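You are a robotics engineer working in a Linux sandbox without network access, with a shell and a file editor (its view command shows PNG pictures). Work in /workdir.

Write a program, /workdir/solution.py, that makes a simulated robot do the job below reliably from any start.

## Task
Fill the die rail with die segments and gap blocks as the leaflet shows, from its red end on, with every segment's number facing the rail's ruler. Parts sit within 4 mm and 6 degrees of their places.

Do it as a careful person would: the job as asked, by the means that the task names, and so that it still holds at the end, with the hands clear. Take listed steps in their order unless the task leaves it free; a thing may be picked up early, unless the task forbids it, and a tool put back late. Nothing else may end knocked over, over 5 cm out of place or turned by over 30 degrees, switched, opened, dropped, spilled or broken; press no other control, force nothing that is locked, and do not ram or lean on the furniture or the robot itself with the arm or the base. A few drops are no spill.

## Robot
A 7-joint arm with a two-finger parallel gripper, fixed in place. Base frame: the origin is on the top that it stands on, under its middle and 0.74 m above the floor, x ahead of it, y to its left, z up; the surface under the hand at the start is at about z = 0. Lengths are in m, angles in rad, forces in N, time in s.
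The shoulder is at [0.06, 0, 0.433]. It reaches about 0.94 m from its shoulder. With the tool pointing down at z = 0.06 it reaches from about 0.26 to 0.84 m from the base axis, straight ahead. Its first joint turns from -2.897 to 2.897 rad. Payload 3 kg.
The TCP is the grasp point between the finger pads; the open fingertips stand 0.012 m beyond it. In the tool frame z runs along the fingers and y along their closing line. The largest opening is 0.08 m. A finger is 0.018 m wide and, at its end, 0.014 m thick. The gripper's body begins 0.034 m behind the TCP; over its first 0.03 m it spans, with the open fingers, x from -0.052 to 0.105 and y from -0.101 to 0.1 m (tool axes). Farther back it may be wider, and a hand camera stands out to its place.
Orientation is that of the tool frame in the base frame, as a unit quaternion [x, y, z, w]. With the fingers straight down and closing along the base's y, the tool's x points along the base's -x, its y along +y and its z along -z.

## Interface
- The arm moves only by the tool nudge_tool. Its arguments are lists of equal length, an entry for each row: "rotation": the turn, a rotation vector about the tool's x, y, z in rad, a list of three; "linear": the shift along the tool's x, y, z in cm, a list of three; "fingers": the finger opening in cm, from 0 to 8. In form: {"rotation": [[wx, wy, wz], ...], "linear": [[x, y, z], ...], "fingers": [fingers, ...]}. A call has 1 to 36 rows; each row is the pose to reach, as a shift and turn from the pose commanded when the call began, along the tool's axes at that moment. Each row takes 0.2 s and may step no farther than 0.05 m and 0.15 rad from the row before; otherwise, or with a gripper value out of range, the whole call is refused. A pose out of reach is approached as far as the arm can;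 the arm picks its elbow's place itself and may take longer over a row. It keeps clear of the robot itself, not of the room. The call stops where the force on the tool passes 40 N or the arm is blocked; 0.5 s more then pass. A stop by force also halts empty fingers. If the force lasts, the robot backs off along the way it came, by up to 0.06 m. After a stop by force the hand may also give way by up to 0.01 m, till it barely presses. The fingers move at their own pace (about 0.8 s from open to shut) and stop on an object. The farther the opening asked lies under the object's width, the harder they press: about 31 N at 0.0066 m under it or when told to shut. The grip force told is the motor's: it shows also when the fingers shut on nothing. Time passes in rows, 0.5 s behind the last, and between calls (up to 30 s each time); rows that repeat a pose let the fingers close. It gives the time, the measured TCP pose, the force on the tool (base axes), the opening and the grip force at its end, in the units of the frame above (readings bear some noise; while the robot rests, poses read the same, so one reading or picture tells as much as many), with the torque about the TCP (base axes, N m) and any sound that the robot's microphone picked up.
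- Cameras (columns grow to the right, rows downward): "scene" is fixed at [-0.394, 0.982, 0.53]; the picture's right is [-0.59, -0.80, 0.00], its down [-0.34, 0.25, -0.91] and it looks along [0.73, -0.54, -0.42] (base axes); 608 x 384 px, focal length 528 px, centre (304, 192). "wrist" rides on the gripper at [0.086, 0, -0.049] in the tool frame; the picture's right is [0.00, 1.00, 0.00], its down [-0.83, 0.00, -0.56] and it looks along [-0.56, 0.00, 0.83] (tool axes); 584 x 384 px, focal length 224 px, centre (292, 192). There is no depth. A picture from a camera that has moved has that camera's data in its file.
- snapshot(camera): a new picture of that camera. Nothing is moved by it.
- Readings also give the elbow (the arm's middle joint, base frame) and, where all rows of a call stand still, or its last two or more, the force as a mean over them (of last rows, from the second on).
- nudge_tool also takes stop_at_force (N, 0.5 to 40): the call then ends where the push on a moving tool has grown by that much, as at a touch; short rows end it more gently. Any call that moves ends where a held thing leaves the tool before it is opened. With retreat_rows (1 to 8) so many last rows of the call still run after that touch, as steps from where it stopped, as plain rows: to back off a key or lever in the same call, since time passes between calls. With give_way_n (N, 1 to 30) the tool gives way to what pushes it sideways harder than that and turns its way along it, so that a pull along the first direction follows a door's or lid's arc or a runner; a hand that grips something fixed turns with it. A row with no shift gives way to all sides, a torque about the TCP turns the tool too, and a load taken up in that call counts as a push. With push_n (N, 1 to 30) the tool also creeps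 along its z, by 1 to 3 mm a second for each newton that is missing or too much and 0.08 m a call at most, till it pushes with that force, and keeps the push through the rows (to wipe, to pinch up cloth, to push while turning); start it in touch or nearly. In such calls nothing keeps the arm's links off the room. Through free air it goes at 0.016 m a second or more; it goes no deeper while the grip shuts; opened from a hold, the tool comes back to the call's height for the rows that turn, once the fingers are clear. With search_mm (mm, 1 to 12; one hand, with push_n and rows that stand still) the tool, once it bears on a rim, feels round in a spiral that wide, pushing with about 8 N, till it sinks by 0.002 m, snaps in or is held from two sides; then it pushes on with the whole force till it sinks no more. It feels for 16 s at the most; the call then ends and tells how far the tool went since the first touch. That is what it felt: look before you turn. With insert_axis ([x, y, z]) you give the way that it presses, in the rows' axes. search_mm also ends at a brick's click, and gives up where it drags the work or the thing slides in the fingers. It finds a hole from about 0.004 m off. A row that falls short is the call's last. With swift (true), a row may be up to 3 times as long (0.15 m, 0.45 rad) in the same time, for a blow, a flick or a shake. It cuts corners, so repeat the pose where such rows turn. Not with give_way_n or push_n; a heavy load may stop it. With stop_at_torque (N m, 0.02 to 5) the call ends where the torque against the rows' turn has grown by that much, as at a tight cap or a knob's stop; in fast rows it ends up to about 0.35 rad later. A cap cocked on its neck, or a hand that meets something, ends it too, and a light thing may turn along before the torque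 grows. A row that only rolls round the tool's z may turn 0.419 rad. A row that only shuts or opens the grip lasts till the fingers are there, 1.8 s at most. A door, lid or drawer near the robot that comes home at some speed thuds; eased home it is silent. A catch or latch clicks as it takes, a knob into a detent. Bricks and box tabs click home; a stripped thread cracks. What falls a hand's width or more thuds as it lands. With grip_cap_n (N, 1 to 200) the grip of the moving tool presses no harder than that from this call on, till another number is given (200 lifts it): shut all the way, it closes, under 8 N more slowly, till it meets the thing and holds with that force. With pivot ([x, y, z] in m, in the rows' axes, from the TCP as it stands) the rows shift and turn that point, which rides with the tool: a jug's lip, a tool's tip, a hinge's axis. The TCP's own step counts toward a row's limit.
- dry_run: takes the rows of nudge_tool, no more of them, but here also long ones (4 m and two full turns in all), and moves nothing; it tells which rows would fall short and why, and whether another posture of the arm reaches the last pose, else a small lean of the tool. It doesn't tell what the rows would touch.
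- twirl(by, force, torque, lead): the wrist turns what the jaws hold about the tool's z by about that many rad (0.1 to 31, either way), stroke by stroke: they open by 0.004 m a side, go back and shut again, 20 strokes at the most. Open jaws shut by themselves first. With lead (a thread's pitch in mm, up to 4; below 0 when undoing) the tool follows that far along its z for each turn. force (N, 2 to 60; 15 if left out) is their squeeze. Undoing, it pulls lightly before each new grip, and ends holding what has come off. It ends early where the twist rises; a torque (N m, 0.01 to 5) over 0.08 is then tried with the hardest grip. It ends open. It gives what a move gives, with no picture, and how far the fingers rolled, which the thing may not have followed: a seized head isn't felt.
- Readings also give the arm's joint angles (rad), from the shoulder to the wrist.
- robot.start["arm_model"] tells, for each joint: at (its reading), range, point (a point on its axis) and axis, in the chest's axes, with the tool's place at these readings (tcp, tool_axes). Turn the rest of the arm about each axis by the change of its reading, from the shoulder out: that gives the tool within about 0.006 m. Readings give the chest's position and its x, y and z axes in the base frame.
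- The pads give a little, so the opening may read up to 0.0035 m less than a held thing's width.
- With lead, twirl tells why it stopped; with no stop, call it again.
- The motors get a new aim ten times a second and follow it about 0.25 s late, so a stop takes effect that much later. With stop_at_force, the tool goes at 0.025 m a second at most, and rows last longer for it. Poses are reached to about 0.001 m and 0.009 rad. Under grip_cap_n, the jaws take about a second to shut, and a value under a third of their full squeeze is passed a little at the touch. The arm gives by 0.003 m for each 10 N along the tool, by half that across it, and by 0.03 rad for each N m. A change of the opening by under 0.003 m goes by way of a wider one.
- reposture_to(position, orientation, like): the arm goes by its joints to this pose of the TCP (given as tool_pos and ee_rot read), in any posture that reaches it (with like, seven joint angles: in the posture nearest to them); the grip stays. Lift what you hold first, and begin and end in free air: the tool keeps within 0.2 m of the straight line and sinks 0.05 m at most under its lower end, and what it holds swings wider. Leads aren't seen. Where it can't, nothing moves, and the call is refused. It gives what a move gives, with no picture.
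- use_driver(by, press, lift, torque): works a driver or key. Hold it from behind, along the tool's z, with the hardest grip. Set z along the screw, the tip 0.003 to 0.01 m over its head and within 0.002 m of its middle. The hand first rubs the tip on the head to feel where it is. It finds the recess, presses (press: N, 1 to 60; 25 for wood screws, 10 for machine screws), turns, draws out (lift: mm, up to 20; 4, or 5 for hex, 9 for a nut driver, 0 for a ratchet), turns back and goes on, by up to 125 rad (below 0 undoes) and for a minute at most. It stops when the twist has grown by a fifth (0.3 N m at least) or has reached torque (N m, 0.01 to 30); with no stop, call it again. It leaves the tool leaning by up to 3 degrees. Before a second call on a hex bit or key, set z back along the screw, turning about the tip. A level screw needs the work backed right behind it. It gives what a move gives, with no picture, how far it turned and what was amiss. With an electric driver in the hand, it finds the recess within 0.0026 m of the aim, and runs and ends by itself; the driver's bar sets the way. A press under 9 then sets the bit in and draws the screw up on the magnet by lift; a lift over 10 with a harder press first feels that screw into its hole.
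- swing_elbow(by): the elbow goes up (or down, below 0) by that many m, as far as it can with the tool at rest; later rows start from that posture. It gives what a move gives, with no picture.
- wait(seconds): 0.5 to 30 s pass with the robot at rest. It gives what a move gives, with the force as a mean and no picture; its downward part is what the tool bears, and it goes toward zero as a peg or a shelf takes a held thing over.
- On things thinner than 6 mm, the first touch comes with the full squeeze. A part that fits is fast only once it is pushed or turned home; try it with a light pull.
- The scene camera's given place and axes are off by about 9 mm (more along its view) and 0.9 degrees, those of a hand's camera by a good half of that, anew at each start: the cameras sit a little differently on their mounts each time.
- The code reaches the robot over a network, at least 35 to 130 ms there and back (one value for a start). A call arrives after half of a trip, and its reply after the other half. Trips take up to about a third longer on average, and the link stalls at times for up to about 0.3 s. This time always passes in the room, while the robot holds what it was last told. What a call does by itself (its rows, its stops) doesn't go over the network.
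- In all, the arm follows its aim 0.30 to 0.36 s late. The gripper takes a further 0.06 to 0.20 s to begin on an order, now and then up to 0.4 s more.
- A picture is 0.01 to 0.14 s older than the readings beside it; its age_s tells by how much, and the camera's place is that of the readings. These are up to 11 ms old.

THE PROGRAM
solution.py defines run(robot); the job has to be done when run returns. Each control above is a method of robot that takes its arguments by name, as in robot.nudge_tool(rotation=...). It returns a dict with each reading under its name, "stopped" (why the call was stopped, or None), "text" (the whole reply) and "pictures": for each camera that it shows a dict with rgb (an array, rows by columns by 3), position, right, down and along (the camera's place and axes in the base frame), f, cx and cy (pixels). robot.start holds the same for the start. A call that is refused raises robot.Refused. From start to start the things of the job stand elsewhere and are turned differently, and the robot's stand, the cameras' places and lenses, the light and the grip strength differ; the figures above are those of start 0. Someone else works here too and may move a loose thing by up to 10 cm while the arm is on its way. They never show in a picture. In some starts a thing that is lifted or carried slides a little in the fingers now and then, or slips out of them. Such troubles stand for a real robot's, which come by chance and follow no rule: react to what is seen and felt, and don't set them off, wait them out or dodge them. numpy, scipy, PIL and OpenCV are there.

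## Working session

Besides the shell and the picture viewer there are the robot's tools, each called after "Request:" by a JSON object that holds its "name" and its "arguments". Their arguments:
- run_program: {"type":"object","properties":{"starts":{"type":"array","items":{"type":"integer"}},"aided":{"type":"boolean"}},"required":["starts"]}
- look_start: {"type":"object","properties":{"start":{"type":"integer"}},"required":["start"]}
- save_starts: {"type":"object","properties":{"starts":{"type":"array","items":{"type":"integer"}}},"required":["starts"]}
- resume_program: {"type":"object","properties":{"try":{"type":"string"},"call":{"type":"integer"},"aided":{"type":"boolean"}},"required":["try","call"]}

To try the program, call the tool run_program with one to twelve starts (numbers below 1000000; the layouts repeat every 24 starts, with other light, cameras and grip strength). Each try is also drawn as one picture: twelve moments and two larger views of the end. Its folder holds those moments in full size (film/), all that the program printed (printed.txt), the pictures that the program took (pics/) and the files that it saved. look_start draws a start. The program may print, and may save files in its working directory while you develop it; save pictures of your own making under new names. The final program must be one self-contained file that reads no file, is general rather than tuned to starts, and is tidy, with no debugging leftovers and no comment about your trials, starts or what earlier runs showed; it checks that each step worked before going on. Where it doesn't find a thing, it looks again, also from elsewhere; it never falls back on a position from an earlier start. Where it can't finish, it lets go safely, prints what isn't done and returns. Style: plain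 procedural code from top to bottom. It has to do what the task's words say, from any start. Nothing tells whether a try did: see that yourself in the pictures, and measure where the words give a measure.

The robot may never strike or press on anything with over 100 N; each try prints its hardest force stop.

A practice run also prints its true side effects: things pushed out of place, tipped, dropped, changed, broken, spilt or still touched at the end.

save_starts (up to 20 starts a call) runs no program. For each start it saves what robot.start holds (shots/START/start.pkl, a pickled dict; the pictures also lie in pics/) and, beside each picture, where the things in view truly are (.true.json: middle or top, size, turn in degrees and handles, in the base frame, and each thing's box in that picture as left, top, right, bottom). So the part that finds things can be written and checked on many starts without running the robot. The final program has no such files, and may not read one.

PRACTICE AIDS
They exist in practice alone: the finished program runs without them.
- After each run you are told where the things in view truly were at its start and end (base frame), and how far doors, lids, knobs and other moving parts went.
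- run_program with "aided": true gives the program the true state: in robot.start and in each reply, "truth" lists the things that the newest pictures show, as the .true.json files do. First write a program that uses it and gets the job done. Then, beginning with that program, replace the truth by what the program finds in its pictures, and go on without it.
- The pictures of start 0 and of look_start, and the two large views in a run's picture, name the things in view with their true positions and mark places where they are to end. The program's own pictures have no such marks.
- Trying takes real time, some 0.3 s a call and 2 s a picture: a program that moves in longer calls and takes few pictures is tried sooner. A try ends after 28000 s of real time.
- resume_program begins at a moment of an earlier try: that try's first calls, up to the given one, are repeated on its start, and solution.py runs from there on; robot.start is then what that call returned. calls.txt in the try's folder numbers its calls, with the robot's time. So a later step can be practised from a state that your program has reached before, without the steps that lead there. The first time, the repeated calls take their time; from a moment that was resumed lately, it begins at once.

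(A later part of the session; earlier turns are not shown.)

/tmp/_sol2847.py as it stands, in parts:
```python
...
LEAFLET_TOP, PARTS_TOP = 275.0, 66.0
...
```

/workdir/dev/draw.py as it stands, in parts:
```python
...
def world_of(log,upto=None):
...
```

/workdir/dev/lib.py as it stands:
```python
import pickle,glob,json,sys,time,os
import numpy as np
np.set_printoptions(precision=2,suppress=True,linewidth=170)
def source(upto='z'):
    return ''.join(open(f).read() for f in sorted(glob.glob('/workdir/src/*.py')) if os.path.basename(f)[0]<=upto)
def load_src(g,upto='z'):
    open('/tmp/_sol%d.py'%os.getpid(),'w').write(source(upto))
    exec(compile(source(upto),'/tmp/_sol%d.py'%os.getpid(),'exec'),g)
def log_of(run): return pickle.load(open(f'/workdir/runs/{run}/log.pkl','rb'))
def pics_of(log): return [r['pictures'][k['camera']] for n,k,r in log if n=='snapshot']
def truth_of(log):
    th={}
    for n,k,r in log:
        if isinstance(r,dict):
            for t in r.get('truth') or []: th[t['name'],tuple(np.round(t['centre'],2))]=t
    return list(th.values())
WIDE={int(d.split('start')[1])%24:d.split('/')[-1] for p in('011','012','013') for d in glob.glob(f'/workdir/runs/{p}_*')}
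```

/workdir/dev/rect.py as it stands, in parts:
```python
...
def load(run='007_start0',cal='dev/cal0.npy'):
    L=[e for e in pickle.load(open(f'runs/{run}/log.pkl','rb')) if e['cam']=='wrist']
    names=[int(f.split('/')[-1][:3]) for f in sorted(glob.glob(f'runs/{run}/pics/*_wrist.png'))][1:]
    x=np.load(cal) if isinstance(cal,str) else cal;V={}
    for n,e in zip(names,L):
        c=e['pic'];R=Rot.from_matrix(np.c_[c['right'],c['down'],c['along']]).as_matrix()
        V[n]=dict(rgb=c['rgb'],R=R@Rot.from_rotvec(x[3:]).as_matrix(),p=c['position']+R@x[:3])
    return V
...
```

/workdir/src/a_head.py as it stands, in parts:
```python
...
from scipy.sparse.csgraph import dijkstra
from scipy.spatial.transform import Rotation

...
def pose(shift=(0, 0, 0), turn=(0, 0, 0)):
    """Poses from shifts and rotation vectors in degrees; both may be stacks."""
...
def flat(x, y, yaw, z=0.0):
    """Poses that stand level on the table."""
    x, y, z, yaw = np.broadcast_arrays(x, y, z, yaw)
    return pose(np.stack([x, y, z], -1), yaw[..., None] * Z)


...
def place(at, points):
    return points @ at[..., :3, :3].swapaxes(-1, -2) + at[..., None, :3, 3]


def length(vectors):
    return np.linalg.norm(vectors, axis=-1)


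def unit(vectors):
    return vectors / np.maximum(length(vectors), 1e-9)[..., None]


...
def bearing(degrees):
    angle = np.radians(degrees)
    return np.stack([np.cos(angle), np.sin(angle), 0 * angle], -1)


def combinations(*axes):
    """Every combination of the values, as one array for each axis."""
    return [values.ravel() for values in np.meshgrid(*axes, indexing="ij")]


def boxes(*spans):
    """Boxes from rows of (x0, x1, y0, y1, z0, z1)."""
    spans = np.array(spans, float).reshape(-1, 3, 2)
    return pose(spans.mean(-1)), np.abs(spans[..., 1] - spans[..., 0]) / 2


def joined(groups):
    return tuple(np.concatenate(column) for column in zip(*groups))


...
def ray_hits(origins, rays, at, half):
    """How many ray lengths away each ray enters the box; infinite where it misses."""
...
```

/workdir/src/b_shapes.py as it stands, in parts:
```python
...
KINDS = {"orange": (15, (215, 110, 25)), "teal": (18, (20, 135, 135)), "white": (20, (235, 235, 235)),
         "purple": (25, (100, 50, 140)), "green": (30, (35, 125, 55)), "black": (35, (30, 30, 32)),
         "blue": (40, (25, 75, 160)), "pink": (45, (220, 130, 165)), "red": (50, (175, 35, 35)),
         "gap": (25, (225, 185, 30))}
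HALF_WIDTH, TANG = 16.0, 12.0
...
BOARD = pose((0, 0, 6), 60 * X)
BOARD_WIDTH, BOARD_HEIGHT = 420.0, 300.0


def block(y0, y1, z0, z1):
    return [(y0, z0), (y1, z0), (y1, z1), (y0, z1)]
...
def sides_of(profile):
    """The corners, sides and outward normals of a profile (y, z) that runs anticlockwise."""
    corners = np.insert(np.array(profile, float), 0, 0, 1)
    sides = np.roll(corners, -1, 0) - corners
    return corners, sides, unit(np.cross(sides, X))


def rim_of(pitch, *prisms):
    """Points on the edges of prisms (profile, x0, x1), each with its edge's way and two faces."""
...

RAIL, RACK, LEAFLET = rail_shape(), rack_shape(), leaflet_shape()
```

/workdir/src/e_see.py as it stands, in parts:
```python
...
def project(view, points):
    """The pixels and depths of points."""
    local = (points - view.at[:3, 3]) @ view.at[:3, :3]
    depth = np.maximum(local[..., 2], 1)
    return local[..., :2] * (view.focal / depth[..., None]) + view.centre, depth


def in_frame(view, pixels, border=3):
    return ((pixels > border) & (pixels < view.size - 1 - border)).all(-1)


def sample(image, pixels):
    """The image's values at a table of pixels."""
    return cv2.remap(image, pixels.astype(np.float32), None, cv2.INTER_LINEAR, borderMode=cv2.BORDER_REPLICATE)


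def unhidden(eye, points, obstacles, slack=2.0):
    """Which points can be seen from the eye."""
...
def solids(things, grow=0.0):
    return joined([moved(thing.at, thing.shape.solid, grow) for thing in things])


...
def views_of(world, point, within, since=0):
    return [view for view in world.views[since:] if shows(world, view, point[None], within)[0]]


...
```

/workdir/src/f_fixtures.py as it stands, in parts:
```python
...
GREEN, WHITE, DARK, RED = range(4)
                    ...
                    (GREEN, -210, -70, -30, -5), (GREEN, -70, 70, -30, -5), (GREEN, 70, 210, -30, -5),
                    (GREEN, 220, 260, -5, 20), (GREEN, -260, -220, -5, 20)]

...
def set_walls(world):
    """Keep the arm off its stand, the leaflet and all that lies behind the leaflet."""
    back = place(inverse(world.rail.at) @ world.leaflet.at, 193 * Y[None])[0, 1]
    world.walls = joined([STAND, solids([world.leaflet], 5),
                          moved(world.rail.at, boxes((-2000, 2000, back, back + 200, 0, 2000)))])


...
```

```bash
cd /workdir; python - <<'EOF'
s=open('/workdir/src/f_fixtures.py').read()
s=s.replace("(GREEN, 220, 260, -5, 20), (GREEN, -260, -220, -5, 20)]","(GREEN, 220, 260, -5, 20), (GREEN, -260, -220, -5, 20), (WHITE, -130, 130, 70, 110)]").replace("> 0.45:","> 0.62:")
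open('/workdir/src/f_fixtures.py','w').write(s)
EOF
python dev/t_find.py '01[45]_*' | sed 's/array//g'
```

```text
014_start48 0.97 | 0.93 0.9 | 0.96  sup [0.85 0.83 0.89 0.87] bad 0.26 rail [-0.58  0.1   0.02] leaf [-0.4 -0.  -0.3] [ 1.1  3.5 -3.2] [ 0.1  0.2 -0.1] 10s
014_start50 0.99 | 0.88 0.86 | 0.96 0.81  sup [0.87 0.91 0.84 0.81] bad 0.56 rail [-0.55  0.27  0.11] leaf [-0.4  1.2 -0.1] [-2.4  2.7  4.1] [0.1 0.3 0.1] 11s
015_start49 0.89 | 0.86 0.82 | 0.88  sup [0.84 0.87 0.87 0.89] bad 0.29 rail [-0.01 -0.28  0.06] leaf [ 0.2 -0.1  0.4] [ 0.1  7.8 -0.7] [-0.  -0.2 -0.7] 11s
015_start51 0.88 | 0.91 0.84 | 0.92 0.78  sup [0.89 0.93 0.89 0.87] bad 0.34 rail [0.04 0.07 0.04] leaf [-0.3  0.1  0. ] [  3.9  -1.3 -14.6] [ 0.1 -0.2 -0.2] 10s
015_start52 0.89 | 0.89 0.89 | 0.93 0.81  sup [0.88 0.86 0.83 0.84] bad 0.26 rail [ 0.24 -0.25  0.03] leaf [ 0.7 -0.2  0.2] [  0.7   2.2 -10.1] [0.1 0.3 0. ] 10s
015_start53 0.96 | 0.94 0.93 | 0.94  sup [0.87 0.95 0.88 0.86] bad 0.43 rail [-0.05 -0.4   0.1 ] leaf [-0.   1.   0.5] [ 1.2 -2.1 -5.1] [ 0.5  0.3 -0.3] 10s
015_start54 0.89 | 0.9 0.89 | 0.91  sup [0.8  0.9  0.89 0.81] bad 0.30 rail [0.37 0.25 0.02] leaf [-0.5  0.5 -0.2] [  4.6   3.5 -11.9] [0.  0.2 0.1] 9s
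015_start55 0.9 | 0.9 0.88 | 0.97  sup [0.74 0.92 0.86 0.8 ] bad 0.27 rail [0.43 0.48 0.02] leaf [ 0.1 -0.   0.1] [-0.5  0.2 -4.1] [ 0.3  0.3 -0. ] 10s
015_start56 1.02 | 0.91 0.8 | 0.91  sup [0.87 0.98 0.88 0.83] bad 0.42 rail [-0.16 -0.2  -0.06] leaf [ 0.3  1.3 -0. ] [ 6.1  6.  -6.6] [ 0.1 -0.3 -0.3] 8s
015_start57 0.99 | 0.91 0.89 | 0.94  sup [0.81 0.93 0.87 0.82] bad 0.36 rail [0.04 0.24 0.06] leaf [0.4 0.  0.5] [1.8 4.  4.5] [-0.  -0.3 -0.2] 6s
015_start59 0.88 | 0.91 0.9 | 0.92 0.8 0.78  sup [0.82 0.98 0.88 0.85] bad 0.54 rail [0.02 0.22 0.02] leaf [-0.6  0.7 -0.1] [-1.   3.2 -5.1] [0.6 0.1 0. ] 7s
015_start65 0.91 | 0.96 0.87 | 0.98  sup [0.83 0.87 0.85 0.85] bad 0.31 rail [ 0.25 -0.22  0.02] leaf [-0.6  0.3 -0.1] [-1.6 -1.  -7.8] [-0.1  0.2 -0.7] 7s
015_start69 0.93 | 0.92 0.9 | 0.93  sup [0.83 0.91 0.91 0.89] bad 0.39 rail [ 0.31 -0.24  0.09] leaf [ 0.5  0.7 -0.2] [-3.4  3.1 -1.7] [ 0.1  0.1 -0.2] 7s
015_start82 0.84 | 0.95 0.9 | 0.96  sup [0.78 0.91 0.78 0.82] bad 0.56 rail [-0.1   0.15 -0.01] leaf [-0.1  0.6 -0. ] [0.2 1.4 9.4] [ 0.3  0.2 -0.1] 7s
```

```bash
cd /workdir; python - <<'EOF'
s=open('/workdir/src/b_shapes.py').read()
s=s.replace('''RAIL, RACK, LEAFLET =''','''@lru_cache
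def part_shape(kind):
    """A part's edges and boxes, and points spread over its skin with their normals and paints."""
    half = KINDS[kind][0] / 2
    crest = [(16, 30), (-16, 30)] if kind == "gap" else \\
        [(16, 42), (13, 42), (6, 35), (-1, 42), (-5, 42), (-9, 38), (-13, 42), (-16, 42)]
    profile = [(-6.5, 0), (6.5, 0), (6.5, TANG), (16, TANG), *crest, (-16, TANG), (-6.5, TANG)]
    top = crest[0][1]
    corners, sides, normals = sides_of(profile)
    spread = qmc.Halton(2, scramble=False).random(2000)[1:]
    marks = np.concatenate([[0], np.cumsum(length(sides))])
    round_it, along = (spread[:int(2 * half * marks[-1] / SKIN_PATCH)] * (marks[-1], 2 * half)).T
    side = np.searchsorted(marks, round_it) - 1
    walls = corners[side] + unit(sides[side]) * (round_it - marks[side])[:, None] + np.outer(along - half, X)
    cap = spread[:int(32 * top / SKIN_PATCH)] * (32, top) - (16, 0)
    cap = np.array([(0, *point) for point in cap if cv2.pointPolygonTest(np.float32(profile), point, False) > 0])
    groups = [(walls, normals[side]), (cap + half * X, 0 * cap + X), (cap - half * X, 0 * cap - X)]
    order = np.argsort(np.concatenate([np.linspace(0, 1, len(points)) for points, _ in groups]))
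    skin, facing = (column[order] for column in joined(groups))
    x, y, z = skin.T
    painted = (y < -13) & (z > 16) & (facing[:, 0] == 0) | (y > 15.9) & (np.hypot(x, z - 32.5) < 5.5)
    core = boxes((-half, half, -16, 16, TANG, min(top, 35)), (-half, half, -6.5, 6.5, 0, TANG))
    exposed = np.all([np.isinf(ray_hits(skin + 0.3 * facing, SIDES[:, None], *box)) for box in zip(*core)], 0)
    return SimpleNamespace(
        half=half, top=top, rim=rim_of(2.5, (profile, -half, half)), core=core,
        solid=boxes((-half, half, -16, 16, TANG, top), (-half, half, -6.5, 6.5, 0, TANG)),
        corners=np.concatenate([corners + half * X, corners - half * X]),
        skin=skin, facing=facing, painted=painted | (kind == "gap"), exposed=exposed)


RAIL, RACK, LEAFLET =''')
s=s.replace("BOARD_WIDTH, BOARD_HEIGHT = 420.0, 300.0\n","""BOARD_WIDTH, BOARD_HEIGHT = 420.0, 300.0
SKIN_PATCH = 7.0
SIDES = unit(np.array([way for way in product(range(-3, 4), repeat=3) if max(np.abs(way)) == 3], float))
""")
open('/workdir/src/b_shapes.py','w').write(s)
EOF
sed -i 's/^from scipy.spatial.transform import Rotation/from scipy.spatial.transform import Rotation\nfrom scipy.stats import qmc/' src/a_head.py
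cat >> dev/draw.py <<'EOF'
def fixed_world(run):
    log=log_of(run);w=world_of(log);w.views=w.views[1:];w.mount,ats=pickle.load(open(f'/workdir/runs/{run}/fix.pkl','rb'))
    w.fixtures=[SimpleNamespace(shape=s,at=a) for s,a in zip((RAIL,LEAFLET,RACK,RACK),ats)];w.rail,w.leaflet=w.fixtures[:2];w.racks=w.fixtures[2:]
    for v in w.views: v.at=v.given@w.mount
    w.truth=[t for t in truth_of(log) if t['name']!='leaflet'];w.parts=[];set_walls(w);w.floor=PARTS_TOP
    return w
def true_part(t,side=1):
    kind=t['name'].split()[0];sh=part_shape(kind)
    return SimpleNamespace(kind=kind,shape=sh,at=flat(*np.array(t['centre'][:2])*1000,t['yaw'],t['centre'][2]*1000)@pose(turn=side*t['tilt']*X)@pose(-sh.top/2*Z))
EOF
cat > dev/t_tone.py <<'EOF'
from lib import *
load_src(globals());exec(open('dev/draw.py').read())
from rect import sheet
import collections
D=collections.defaultdict(list);ims=[]
for d in sorted(glob.glob('runs/01[45]_*')):
    w=fixed_world(d[5:]);parts=[true_part(t) for t in w.truth]
    for t,p in zip(w.truth,parts):
        if t['tilt']>5: continue
        sh=p.shape;P=place(p.at,sh.skin);N=sh.facing@p.at[:3,:3].T;x,y,z=sh.skin.T
        for v in views_of(w,P.mean(0),260):
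            cos=(unit(v.at[:3,3]-P)*N).sum(1);ok=(cos>.35)&unhidden(v.at[:3,3],P,joined([solids(parts+w.fixtures,-.3),v.fingers]),9)
            T=sample(v.tones,project(v,P)[0][None])[0]
            inner=(abs(x)<sh.half-2.5)
            if p.kind=='gap': D['gap top'].append(T[ok&inner&(z>29.9)&(abs(y)<13)]);D['gap side'].append(T[ok&(z<27)&(z>15)&(inner|(abs(y)<13))]);continue
            D[p.kind+' label'].append(T[ok&inner&(y<-15.9)&(z>18)&(z<39)&(abs(z-28.5)>6)])
            D[p.kind+' dot'].append(T[ok&(y>15.9)&(np.hypot(x,z-32.5)<3)])
            D[p.kind+' strip'].append(T[ok&inner&(z>41.9)&(abs(y+14.5)<.7)])
            D['steel top'].append(T[ok&inner&(z>34)&(abs(y-2)<11)&(sh.facing[:,0]==0)])
            D['steel end'].append(T[ok&(sh.facing[:,0]!=0)&(z>15)&(z<33)&(abs(y)<13)])
            D['steel back'].append(T[ok&inner&(y>15.9)&(z>14)&(z<25)])
            a=np.random.rand(60)*360;Q=P.mean(0)*(1,1,0)+bearing(a)*np.random.uniform(12,50,60)[:,None]
            o=unhidden(v.at[:3,3],Q,joined([solids(parts+w.fixtures,3),v.fingers]),0)&in_frame(v,project(v,Q)[0]);D['mat near'].append(sample(v.tones,project(v,Q)[0][None])[0][o])
    for nm,th,pts in (('rack top',w.racks[0],combinations(np.arange(-180,180,20.),(-19,19),21)),('rack side',w.racks[0],combinations(np.arange(-180,180,20.),(-30,30),10)),('rack groove',w.racks[0],combinations(np.arange(-180,180,20.),0,9)),('rail top',w.rail,combinations(np.arange(10,260,20.),(-17,17),35)),('rail side',w.rail,combinations(np.arange(10,260,20.),26,17)),('ruler',w.rail,combinations(np.arange(10,260,20.),-26,22))):
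        Q=place(th.at,np.column_stack(pts))
        for v in w.views:
            px,dp=project(v,Q);o=(dp<300)&in_frame(v,px)&unhidden(v.at[:3,3],Q,joined([solids(parts,3),solids(w.fixtures,-.2),v.fingers]),1)&((abs(((v.at[:3,3]-Q)@th.at[:3,1]))>60)|('top' in nm))
            D[nm].append(sample(v.tones,px[None])[0][o])
D={k:np.concatenate(v) for k,v in D.items()};pickle.dump(D,open('dev/tones.pkl','wb'))
for k in sorted(D):
    if len(D[k])>10: print('%-13s %5d'%(k,len(D[k])),*[np.percentile(D[k][:,i],[3,25,50,75,97]) for i in range(3)])
EOF
python dev/t_tone.py
```

```text
black dot        55 [-1.39 -1.33 -1.08 -0.99 -0.48] [-0.22 -0.17 -0.14 -0.08 -0.03] [-0.02  0.03  0.04  0.06  0.09]
black label     305 [-1.92 -1.4  -1.07 -0.93 -0.5 ] [-0.23 -0.18 -0.15 -0.12 -0.08] [0.02 0.06 0.07 0.09 0.11]
black strip     170 [-0.5  -0.26 -0.03  0.16  0.71] [-0.26 -0.25 -0.23 -0.23 -0.18] [0.03 0.05 0.05 0.06 0.07]
blue dot         60 [-1.39 -0.79 -0.68 -0.56 -0.36] [-0.24 -0.23 -0.2  -0.16 -0.11] [-0.66 -0.55 -0.48 -0.43 -0.35]
blue label      360 [-1.33 -0.92 -0.77 -0.62 -0.43] [-0.3  -0.25 -0.23 -0.21 -0.18] [-0.59 -0.51 -0.45 -0.36 -0.17]
blue strip      286 [-0.11  0.1   0.23  0.4   0.87] [-0.33 -0.32 -0.31 -0.29 -0.26] [-0.4  -0.26 -0.2  -0.12 -0.  ]
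gap side       2694 [-0.6  -0.24 -0.15 -0.07  0.18] [0.2  0.32 0.39 0.45 0.54] [0.62 0.77 0.84 0.89 1.02]
gap top        6050 [0.4  0.57 0.66 0.75 0.96] [0.13 0.19 0.25 0.31 0.38] [0.43 0.61 0.66 0.75 0.85]
green dot        60 [-0.85 -0.71 -0.47 -0.3  -0.08] [0.14 0.25 0.33 0.45 0.5 ] [-0.02  0.02  0.04  0.06  0.08]
green label     235 [-0.82 -0.71 -0.56 -0.45 -0.23] [0.12 0.29 0.36 0.41 0.47] [-0.01  0.02  0.04  0.05  0.07]
green strip     143 [0.03 0.24 0.32 0.39 0.82] [-0.18 -0.07  0.06  0.11  0.21] [0.02 0.03 0.04 0.05 0.06]
mat near       8193 [-0.82 -0.37 -0.19 -0.05  0.15] [-0.03 -0.01 -0.    0.01  0.04] [-0.02 -0.01 -0.    0.01  0.02]
orange dot       18 [-0.47 -0.45 -0.36 -0.34 -0.29] [-0.21 -0.13 -0.1  -0.06  0.09] [0.46 0.73 0.79 0.85 1.07]
orange label    141 [-0.69 -0.4  -0.31 -0.2  -0.04] [-0.25 -0.18 -0.13 -0.09 -0.03] [0.5  0.64 0.76 0.82 0.91]
orange strip     35 [0.19 0.32 0.42 0.54 0.68] [-0.32 -0.29 -0.27 -0.26 -0.21] [0.18 0.32 0.43 0.51 0.57]
pink dot         72 [-0.38 -0.11 -0.01  0.07  0.14] [-0.53 -0.51 -0.49 -0.47 -0.39] [0.18 0.22 0.23 0.24 0.25]
pink label      612 [-0.1   0.    0.09  0.17  0.35] [-0.58 -0.53 -0.52 -0.51 -0.47] [0.19 0.2  0.22 0.24 0.24]
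pink strip      385 [0.33 0.5  0.62 0.71 0.79] [-0.5  -0.46 -0.42 -0.39 -0.35] [0.11 0.14 0.15 0.17 0.2 ]
purple dot       24 [-1.07 -0.88 -0.7  -0.65 -0.58] [-0.76 -0.73 -0.68 -0.64 -0.58] [-0.12 -0.11 -0.09 -0.08 -0.06]
purple label    432 [-1.02 -0.76 -0.63 -0.5  -0.17] [-0.77 -0.72 -0.66 -0.56 -0.39] [-0.12 -0.09 -0.07 -0.05  0.  ]
purple strip    104 [-0.12  0.07  0.17  0.31  0.67] [-0.65 -0.56 -0.51 -0.42 -0.31] [-0.08 -0.06 -0.05 -0.02  0.01]
rack groove     193 [0.02 0.42 0.57 0.7  0.9 ] [-0.22 -0.22 -0.22 -0.21 -0.21] [0.06 0.07 0.07 0.08 0.09]
rack side       589 [-0.54 -0.22 -0.03  0.13  0.38] [-0.21 -0.2  -0.18 -0.17 -0.15] [0.05 0.08 0.09 0.1  0.14]
rack top       1933 [0.57 0.84 0.94 1.02 1.22] [-0.24 -0.22 -0.22 -0.21 -0.21] [0.03 0.06 0.07 0.08 0.08]
rail side       383 [-1.95 -1.63 -1.41 -1.17 -0.54] [-0.17 -0.08 -0.04  0.    0.06] [-0.06 -0.02 -0.    0.02  0.06]
rail top       2064 [-0.66 -0.39 -0.22 -0.02  0.32] [-0.31 -0.29 -0.28 -0.28 -0.27] [-0.    0.02  0.03  0.04  0.06]
red dot          73 [-1.04 -0.87 -0.74 -0.44 -0.19] [-0.81 -0.68 -0.63 -0.56 -0.46] [0.35 0.48 0.63 0.68 0.78]
red label       341 [-1.21 -1.03 -0.89 -0.8  -0.64] [-0.76 -0.72 -0.68 -0.6  -0.4 ] [0.37 0.61 0.69 0.75 0.78]
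red strip       302 [-0.19 -0.    0.13  0.31  0.62] [-0.62 -0.56 -0.5  -0.42 -0.33] [0.13 0.26 0.36 0.42 0.49]
ruler            53 [-0.07  0.16  0.27  0.32  0.39] [-0.23 -0.22 -0.21 -0.2  -0.19] [0.02 0.04 0.05 0.07 0.09]
steel back     3789 [-0.92 -0.52 -0.34 -0.1   0.34] [-0.24 -0.22 -0.1  -0.06 -0.01] [-0.    0.01  0.03  0.08  0.09]
steel end      9919 [-0.8  -0.5  -0.33  0.05  0.47] [-0.24 -0.22 -0.09 -0.05 -0.01] [0.   0.02 0.04 0.08 0.09]
steel top     29813 [-0.49 -0.19  0.01  0.31  0.89] [-0.28 -0.26 -0.25 -0.25 -0.23] [0.03 0.05 0.06 0.07 0.09]
teal dot         30 [-0.57 -0.52 -0.4  -0.33 -0.31] [0.03 0.07 0.1  0.16 0.22] [-0.39 -0.32 -0.26 -0.23 -0.17]
teal label       19 [-0.31 -0.3  -0.27 -0.22 -0.09] [-0.09 -0.06 -0.01  0.08  0.1 ] [-0.25 -0.19 -0.12 -0.08 -0.04]
teal strip       72 [0.03 0.22 0.35 0.48 0.77] [-0.18 -0.11 -0.06 -0.02  0.05] [-0.24 -0.17 -0.13 -0.07 -0.02]
white dot        24 [-0.29  0.01  0.12  0.18  0.62] [-0.23 -0.22 -0.18 -0.15 -0.13] [0.04 0.06 0.08 0.09 0.11]
white label     170 [-0.19  0.13  0.23  0.39  0.52] [-0.22 -0.2  -0.19 -0.18 -0.16] [0.05 0.05 0.07 0.08 0.09]
white strip      83 [0.46 0.75 0.88 0.96 1.11] [-0.24 -0.23 -0.22 -0.22 -0.2 ] [0.02 0.05 0.06 0.06 0.07]
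```

```bash
cd /workdir; ls; ls src dev; wc -l src/*; cat dev/mk.sh; cat src/a_head.py src/b_shapes.py
```

```text
__pycache__
dev
pics
runs
shots
solution.py
src
start0
dev:
a.png
b.png
ba.py
base.py
c.png
cal0.npy
collect.py
draw.py
fit007.pkl
fit007b.pkl
grid.py
handview.py
lib.py
m0.png
m1.png
m2.png
m3.png
mk.sh
mont.py
rect.py
shim.py
t_col.py
t_dims.py
t_find.py
t_fit.py
t_ik.py
t_mos.py
t_plate.py
t_plate2.py
t_tone.py
t_x.py
tones.pkl
wide.py

src:
a_head.py
b_shapes.py
c_arm.py
d_move.py
e_see.py
f_fixtures.py
  141 src/a_head.py
  104 src/b_shapes.py
  137 src/c_arm.py
  104 src/d_move.py
  193 src/e_see.py
  116 src/f_fixtures.py
  795 total
#!/bin/bash
cd /workdir; cat src/*.py "$@" > solution.py; python -m py_compile solution.py
"""Fill the die rail with die segments and gap blocks as the leaflet shows.

The hand camera finds the rail, the racks, the leaflet and the parts by matching
their shapes, and is calibrated on the way. Each part is then gripped, stood up on
a free spot if need be, measured in the fingers, lowered into the rail and slid home.

Lengths are in mm and poses are 4 x 4 matrices; the robot's units appear only where
it is called. A box is a pose with three half sizes.
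"""
from functools import lru_cache
from itertools import product
from types import SimpleNamespace

import cv2
import numpy as np
from scipy.sparse.csgraph import dijkstra
from scipy.spatial.transform import Rotation
from scipy.stats import qmc

X, Y, Z = np.eye(3)


# ---------------------------------------------------------------- poses and boxes

def pose(shift=(0, 0, 0), turn=(0, 0, 0)):
    """Poses from shifts and rotation vectors in degrees; both may be stacks."""
    shift, turn = np.broadcast_arrays(np.asarray(shift, float), np.asarray(turn, float))
    out = np.zeros(shift.shape[:-1] + (4, 4))
    matrices = Rotation.from_rotvec(np.radians(turn).reshape(-1, 3)).as_matrix()
    out[..., :3, :3] = matrices.reshape(shift.shape + (3,))
    out[..., :3, 3] = shift
    out[..., 3, 3] = 1
    return out


def flat(x, y, yaw, z=0.0):
    """Poses that stand level on the table."""
    x, y, z, yaw = np.broadcast_arrays(x, y, z, yaw)
    return pose(np.stack([x, y, z], -1), yaw[..., None] * Z)


def frame(origin, y_axis, z_axis):
    """Poses with the given z axis and, as near as it can be, the given y axis."""
    origin, y_axis, z_axis = np.broadcast_arrays(origin, y_axis, unit(z_axis))
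    x_axis = unit(np.cross(y_axis, z_axis))
    out = pose(origin)
    out[..., :3, :3] = np.stack([x_axis, np.cross(z_axis, x_axis), z_axis], -1)
    return out


def inverse(at):
    return np.linalg.inv(at)


def place(at, points):
    return points @ at[..., :3, :3].swapaxes(-1, -2) + at[..., None, :3, 3]


def length(vectors):
    return np.linalg.norm(vectors, axis=-1)


def unit(vectors):
    return vectors / np.maximum(length(vectors), 1e-9)[..., None]


def turn_of(at):
    """Rotation vectors of poses, in degrees."""
    vectors = Rotation.from_matrix(at[..., :3, :3].reshape(-1, 3, 3)).as_rotvec(degrees=True)
    return vectors.reshape(at.shape[:-2] + (3,))


def heading(vector):
    return np.degrees(np.arctan2(vector[..., 1], vector[..., 0]))


def bearing(degrees):
    angle = np.radians(degrees)
    return np.stack([np.cos(angle), np.sin(angle), 0 * angle], -1)


def combinations(*axes):
    """Every combination of the values, as one array for each axis."""
    return [values.ravel() for values in np.meshgrid(*axes, indexing="ij")]


def boxes(*spans):
    """Boxes from rows of (x0, x1, y0, y1, z0, z1)."""
    spans = np.array(spans, float).reshape(-1, 3, 2)
    return pose(spans.mean(-1)), np.abs(spans[..., 1] - spans[..., 0]) / 2


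def joined(groups):
    return tuple(np.concatenate(column) for column in zip(*groups))


def moved(at, group, grow=0.0):
    return at @ group[0], group[1] + grow


def separation(first, first_half, second, second_half):
    """How far pairs of boxes are apart at least; below zero where they overlap."""
    back = first[:, :3, :3].swapaxes(1, 2)
    turn = back @ second[:, :3, :3]
    shift = back @ (second[:, :3, 3:] - first[:, :3, 3:])
    size, a, b = np.abs(turn), first_half[:, :, None], second_half[:, None, :]
    faces = np.abs(shift) - a - (size * b).sum(2, keepdims=True)
    others = np.abs((turn * shift).sum(1, keepdims=True)) - b - (size * a).sum(1, keepdims=True)
    one, two = [1, 2, 0], [2, 0, 1]
    edges = (np.abs(shift[:, two] * turn[:, one] - shift[:, one] * turn[:, two])
             - a[:, one] * size[:, two] - a[:, two] * size[:, one]
             - b[..., one] * size[..., two] - b[..., two] * size[..., one])
    sine = np.sqrt(np.maximum(1 - turn ** 2, 1e-9))
    edges = np.where(sine > 0.05, edges / sine, -np.inf)
    return np.maximum.reduce([faces.max((1, 2)), others.max((1, 2)), edges.max((1, 2))])


def clearance(movers, halves, obstacles, enough=12.0):
    """The least room between each row of boxes and the obstacles, up to enough."""
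    still, still_half = obstacles
    halves = np.broadcast_to(halves, movers.shape[:2] + (3,))
    offset = movers[:, :, None, :3, 3] - still[:, :3, 3]
    local = np.abs(np.einsum("nmki,kij->nmkj", offset, still[:, :3, :3], optimize=True))
    near = length(np.maximum(local - still_half, 0)) < length(halves)[..., None] + enough
    row, box, other = np.nonzero(near)
    room = np.full(len(movers), enough)
    if len(row):
        apart = separation(movers[row, box], halves[row, box], still[other], still_half[other])
        np.minimum.at(room, row, apart)
    return room


def ray_hits(origins, rays, at, half):
    """How many ray lengths away each ray enters the box; infinite where it misses."""
    start = (origins - at[:3, 3]) @ at[:3, :3]
    pace = 1 / (rays @ at[:3, :3] + 1e-12)
    middle, spread = -start * pace, half * np.abs(pace)
    low, high = middle - spread, middle + spread
    enter = np.maximum(np.maximum(low[..., 0], low[..., 1]), low[..., 2])
    leave = np.minimum(np.minimum(high[..., 0], high[..., 1]), high[..., 2])
    return np.where((enter < leave) & (leave > 0), enter, np.inf)


# ---------------------------------------------------------------- shapes

# Length and label colour of each kind of part. A part's x runs along its length, its z up
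# from the foot of its tang, and its number faces -y.
KINDS = {"orange": (15, (215, 110, 25)), "teal": (18, (20, 135, 135)), "white": (20, (235, 235, 235)),
         "purple": (25, (100, 50, 140)), "green": (30, (35, 125, 55)), "black": (35, (30, 30, 32)),
         "blue": (40, (25, 75, 160)), "pink": (45, (220, 130, 165)), "red": (50, (175, 35, 35)),
         "gap": (25, (225, 185, 30))}
HALF_WIDTH, TANG = 16.0, 12.0
RAIL_ROOM, RAIL_TOP, RACK_FLOOR = 268.0, 35.0, 9.0
BOARD = pose((0, 0, 6), 60 * X)
BOARD_WIDTH, BOARD_HEIGHT = 420.0, 300.0
SKIN_PATCH = 7.0
SIDES = unit(np.array([way for way in product(range(-3, 4), repeat=3) if max(np.abs(way)) == 3], float))


def block(y0, y1, z0, z1):
    return [(y0, z0), (y1, z0), (y1, z1), (y0, z1)]


def grooved(half_width, top, half_groove, floor):
    return [(-half_width, 0), (half_width, 0), (half_width, top), (half_groove, top),
            (half_groove, floor), (-half_groove, floor), (-half_groove, top), (-half_width, top)]


def sides_of(profile):
    """The corners, sides and outward normals of a profile (y, z) that runs anticlockwise."""
    corners = np.insert(np.array(profile, float), 0, 0, 1)
    sides = np.roll(corners, -1, 0) - corners
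    return corners, sides, unit(np.cross(sides, X))


def rim_of(pitch, *prisms):
    """Points on the edges of prisms (profile, x0, x1), each with its edge's way and two faces."""
    rows = []
    for profile, start, end in prisms:
        corners, sides, normals = sides_of(profile)
        for corner, side, normal, before in zip(corners, sides, normals, np.roll(normals, 1, 0)):
            for x, way, other in ((start, (end - start) * X, before), (start, side, -X), (end, side, X)):
                count = min(int(length(way) / pitch) + 1, 24)
                rows += [(corner + x * X + way * (k + 0.5) / count, unit(way), normal, other)
                         for k in range(count)]
    return np.array(rows)


def rail_shape():
    """The rail: x runs from the inner face of its red end, and its ruler faces -y."""
    ends = [(-20, 0), (RAIL_ROOM, RAIL_ROOM + 20)]
    return SimpleNamespace(
        rim=rim_of(4, (grooved(25.7, RAIL_TOP, 8.2, RAIL_TOP - TANG), 0, RAIL_ROOM),
                   *[(block(-26, 26, 0, 49.3), *end) for end in ends]),
        solid=boxes((0, RAIL_ROOM, -26, -7.5, 0, RAIL_TOP), (0, RAIL_ROOM, 7.5, 26, 0, RAIL_TOP),
                    (-42, RAIL_ROOM + 42, -13, 13, 0, 8), *[(*end, -26, 26, 0, 49.5) for end in ends]))


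def rack_shape():
    return SimpleNamespace(
        rim=rim_of(4, (grooved(30, 21, 7.7, RACK_FLOOR), -200, 200)),
        solid=boxes((-200, 200, -30, -7.5, 0, 21), (-200, 200, 7.5, 30, 0, 21),
                    (-200, 200, -7.5, 7.5, 0, RACK_FLOOR)))


def leaflet_shape():
    """The leaning board: x runs along its lower edge, and its print faces -y."""
    half, top = BOARD_WIDTH / 2, place(BOARD, BOARD_HEIGHT * Y[None])[0]
    return SimpleNamespace(
        rim=rim_of(4, ([(0, 6), (3.5, 4), top[1:] + (3.5, -2), top[1:]], -half, half)),
        solid=joined([moved(BOARD, boxes((-half, half, 0, BOARD_HEIGHT, -5, 0))),
                      boxes((-half, half, 5, 193, 0, 6))]))


@lru_cache
def part_shape(kind):
    """A part's edges and boxes, and points spread over its skin with their normals and paints."""
    half = KINDS[kind][0] / 2
    crest = [(16, 30), (-16, 30)] if kind == "gap" else \
        [(16, 42), (13, 42), (6, 35), (-1, 42), (-5, 42), (-9, 38), (-13, 42), (-16, 42)]
    profile = [(-6.5, 0), (6.5, 0), (6.5, TANG), (16, TANG), *crest, (-16, TANG), (-6.5, TANG)]
    top = crest[0][1]
    corners, sides, normals = sides_of(profile)
    spread = qmc.Halton(2, scramble=False).random(2000)[1:]
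    marks = np.concatenate([[0], np.cumsum(length(sides))])
    round_it, along = (spread[:int(2 * half * marks[-1] / SKIN_PATCH)] * (marks[-1], 2 * half)).T
    side = np.searchsorted(marks, round_it) - 1
    walls = corners[side] + unit(sides[side]) * (round_it - marks[side])[:, None] + np.outer(along - half, X)
    cap = spread[:int(32 * top / SKIN_PATCH)] * (32, top) - (16, 0)
    cap = np.array([(0, *point) for point in cap if cv2.pointPolygonTest(np.float32(profile), point, False) > 0])
    groups = [(walls, normals[side]), (cap + half * X, 0 * cap + X), (cap - half * X, 0 * cap - X)]
    order = np.argsort(np.concatenate([np.linspace(0, 1, len(points)) for points, _ in groups]))
    skin, facing = (column[order] for column in joined(groups))
    x, y, z = skin.T
    painted = (y < -13) & (z > 16) & (facing[:, 0] == 0) | (y > 15.9) & (np.hypot(x, z - 32.5) < 5.5)
    core = boxes((-half, half, -16, 16, TANG, min(top, 35)), (-half, half, -6.5, 6.5, 0, TANG))
    exposed = np.all([np.isinf(ray_hits(skin + 0.3 * facing, SIDES[:, None], *box)) for box in zip(*core)], 0)
    return SimpleNamespace(
        half=half, top=top, rim=rim_of(2.5, (profile, -half, half)), core=core,
        solid=boxes((-half, half, -16, 16, TANG, top), (-half, half, -6.5, 6.5, 0, TANG)),
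        corners=np.concatenate([corners + half * X, corners - half * X]),
        skin=skin, facing=facing, painted=painted | (kind == "gap"), exposed=exposed)


RAIL, RACK, LEAFLET = rail_shape(), rack_shape(), leaflet_shape()
```

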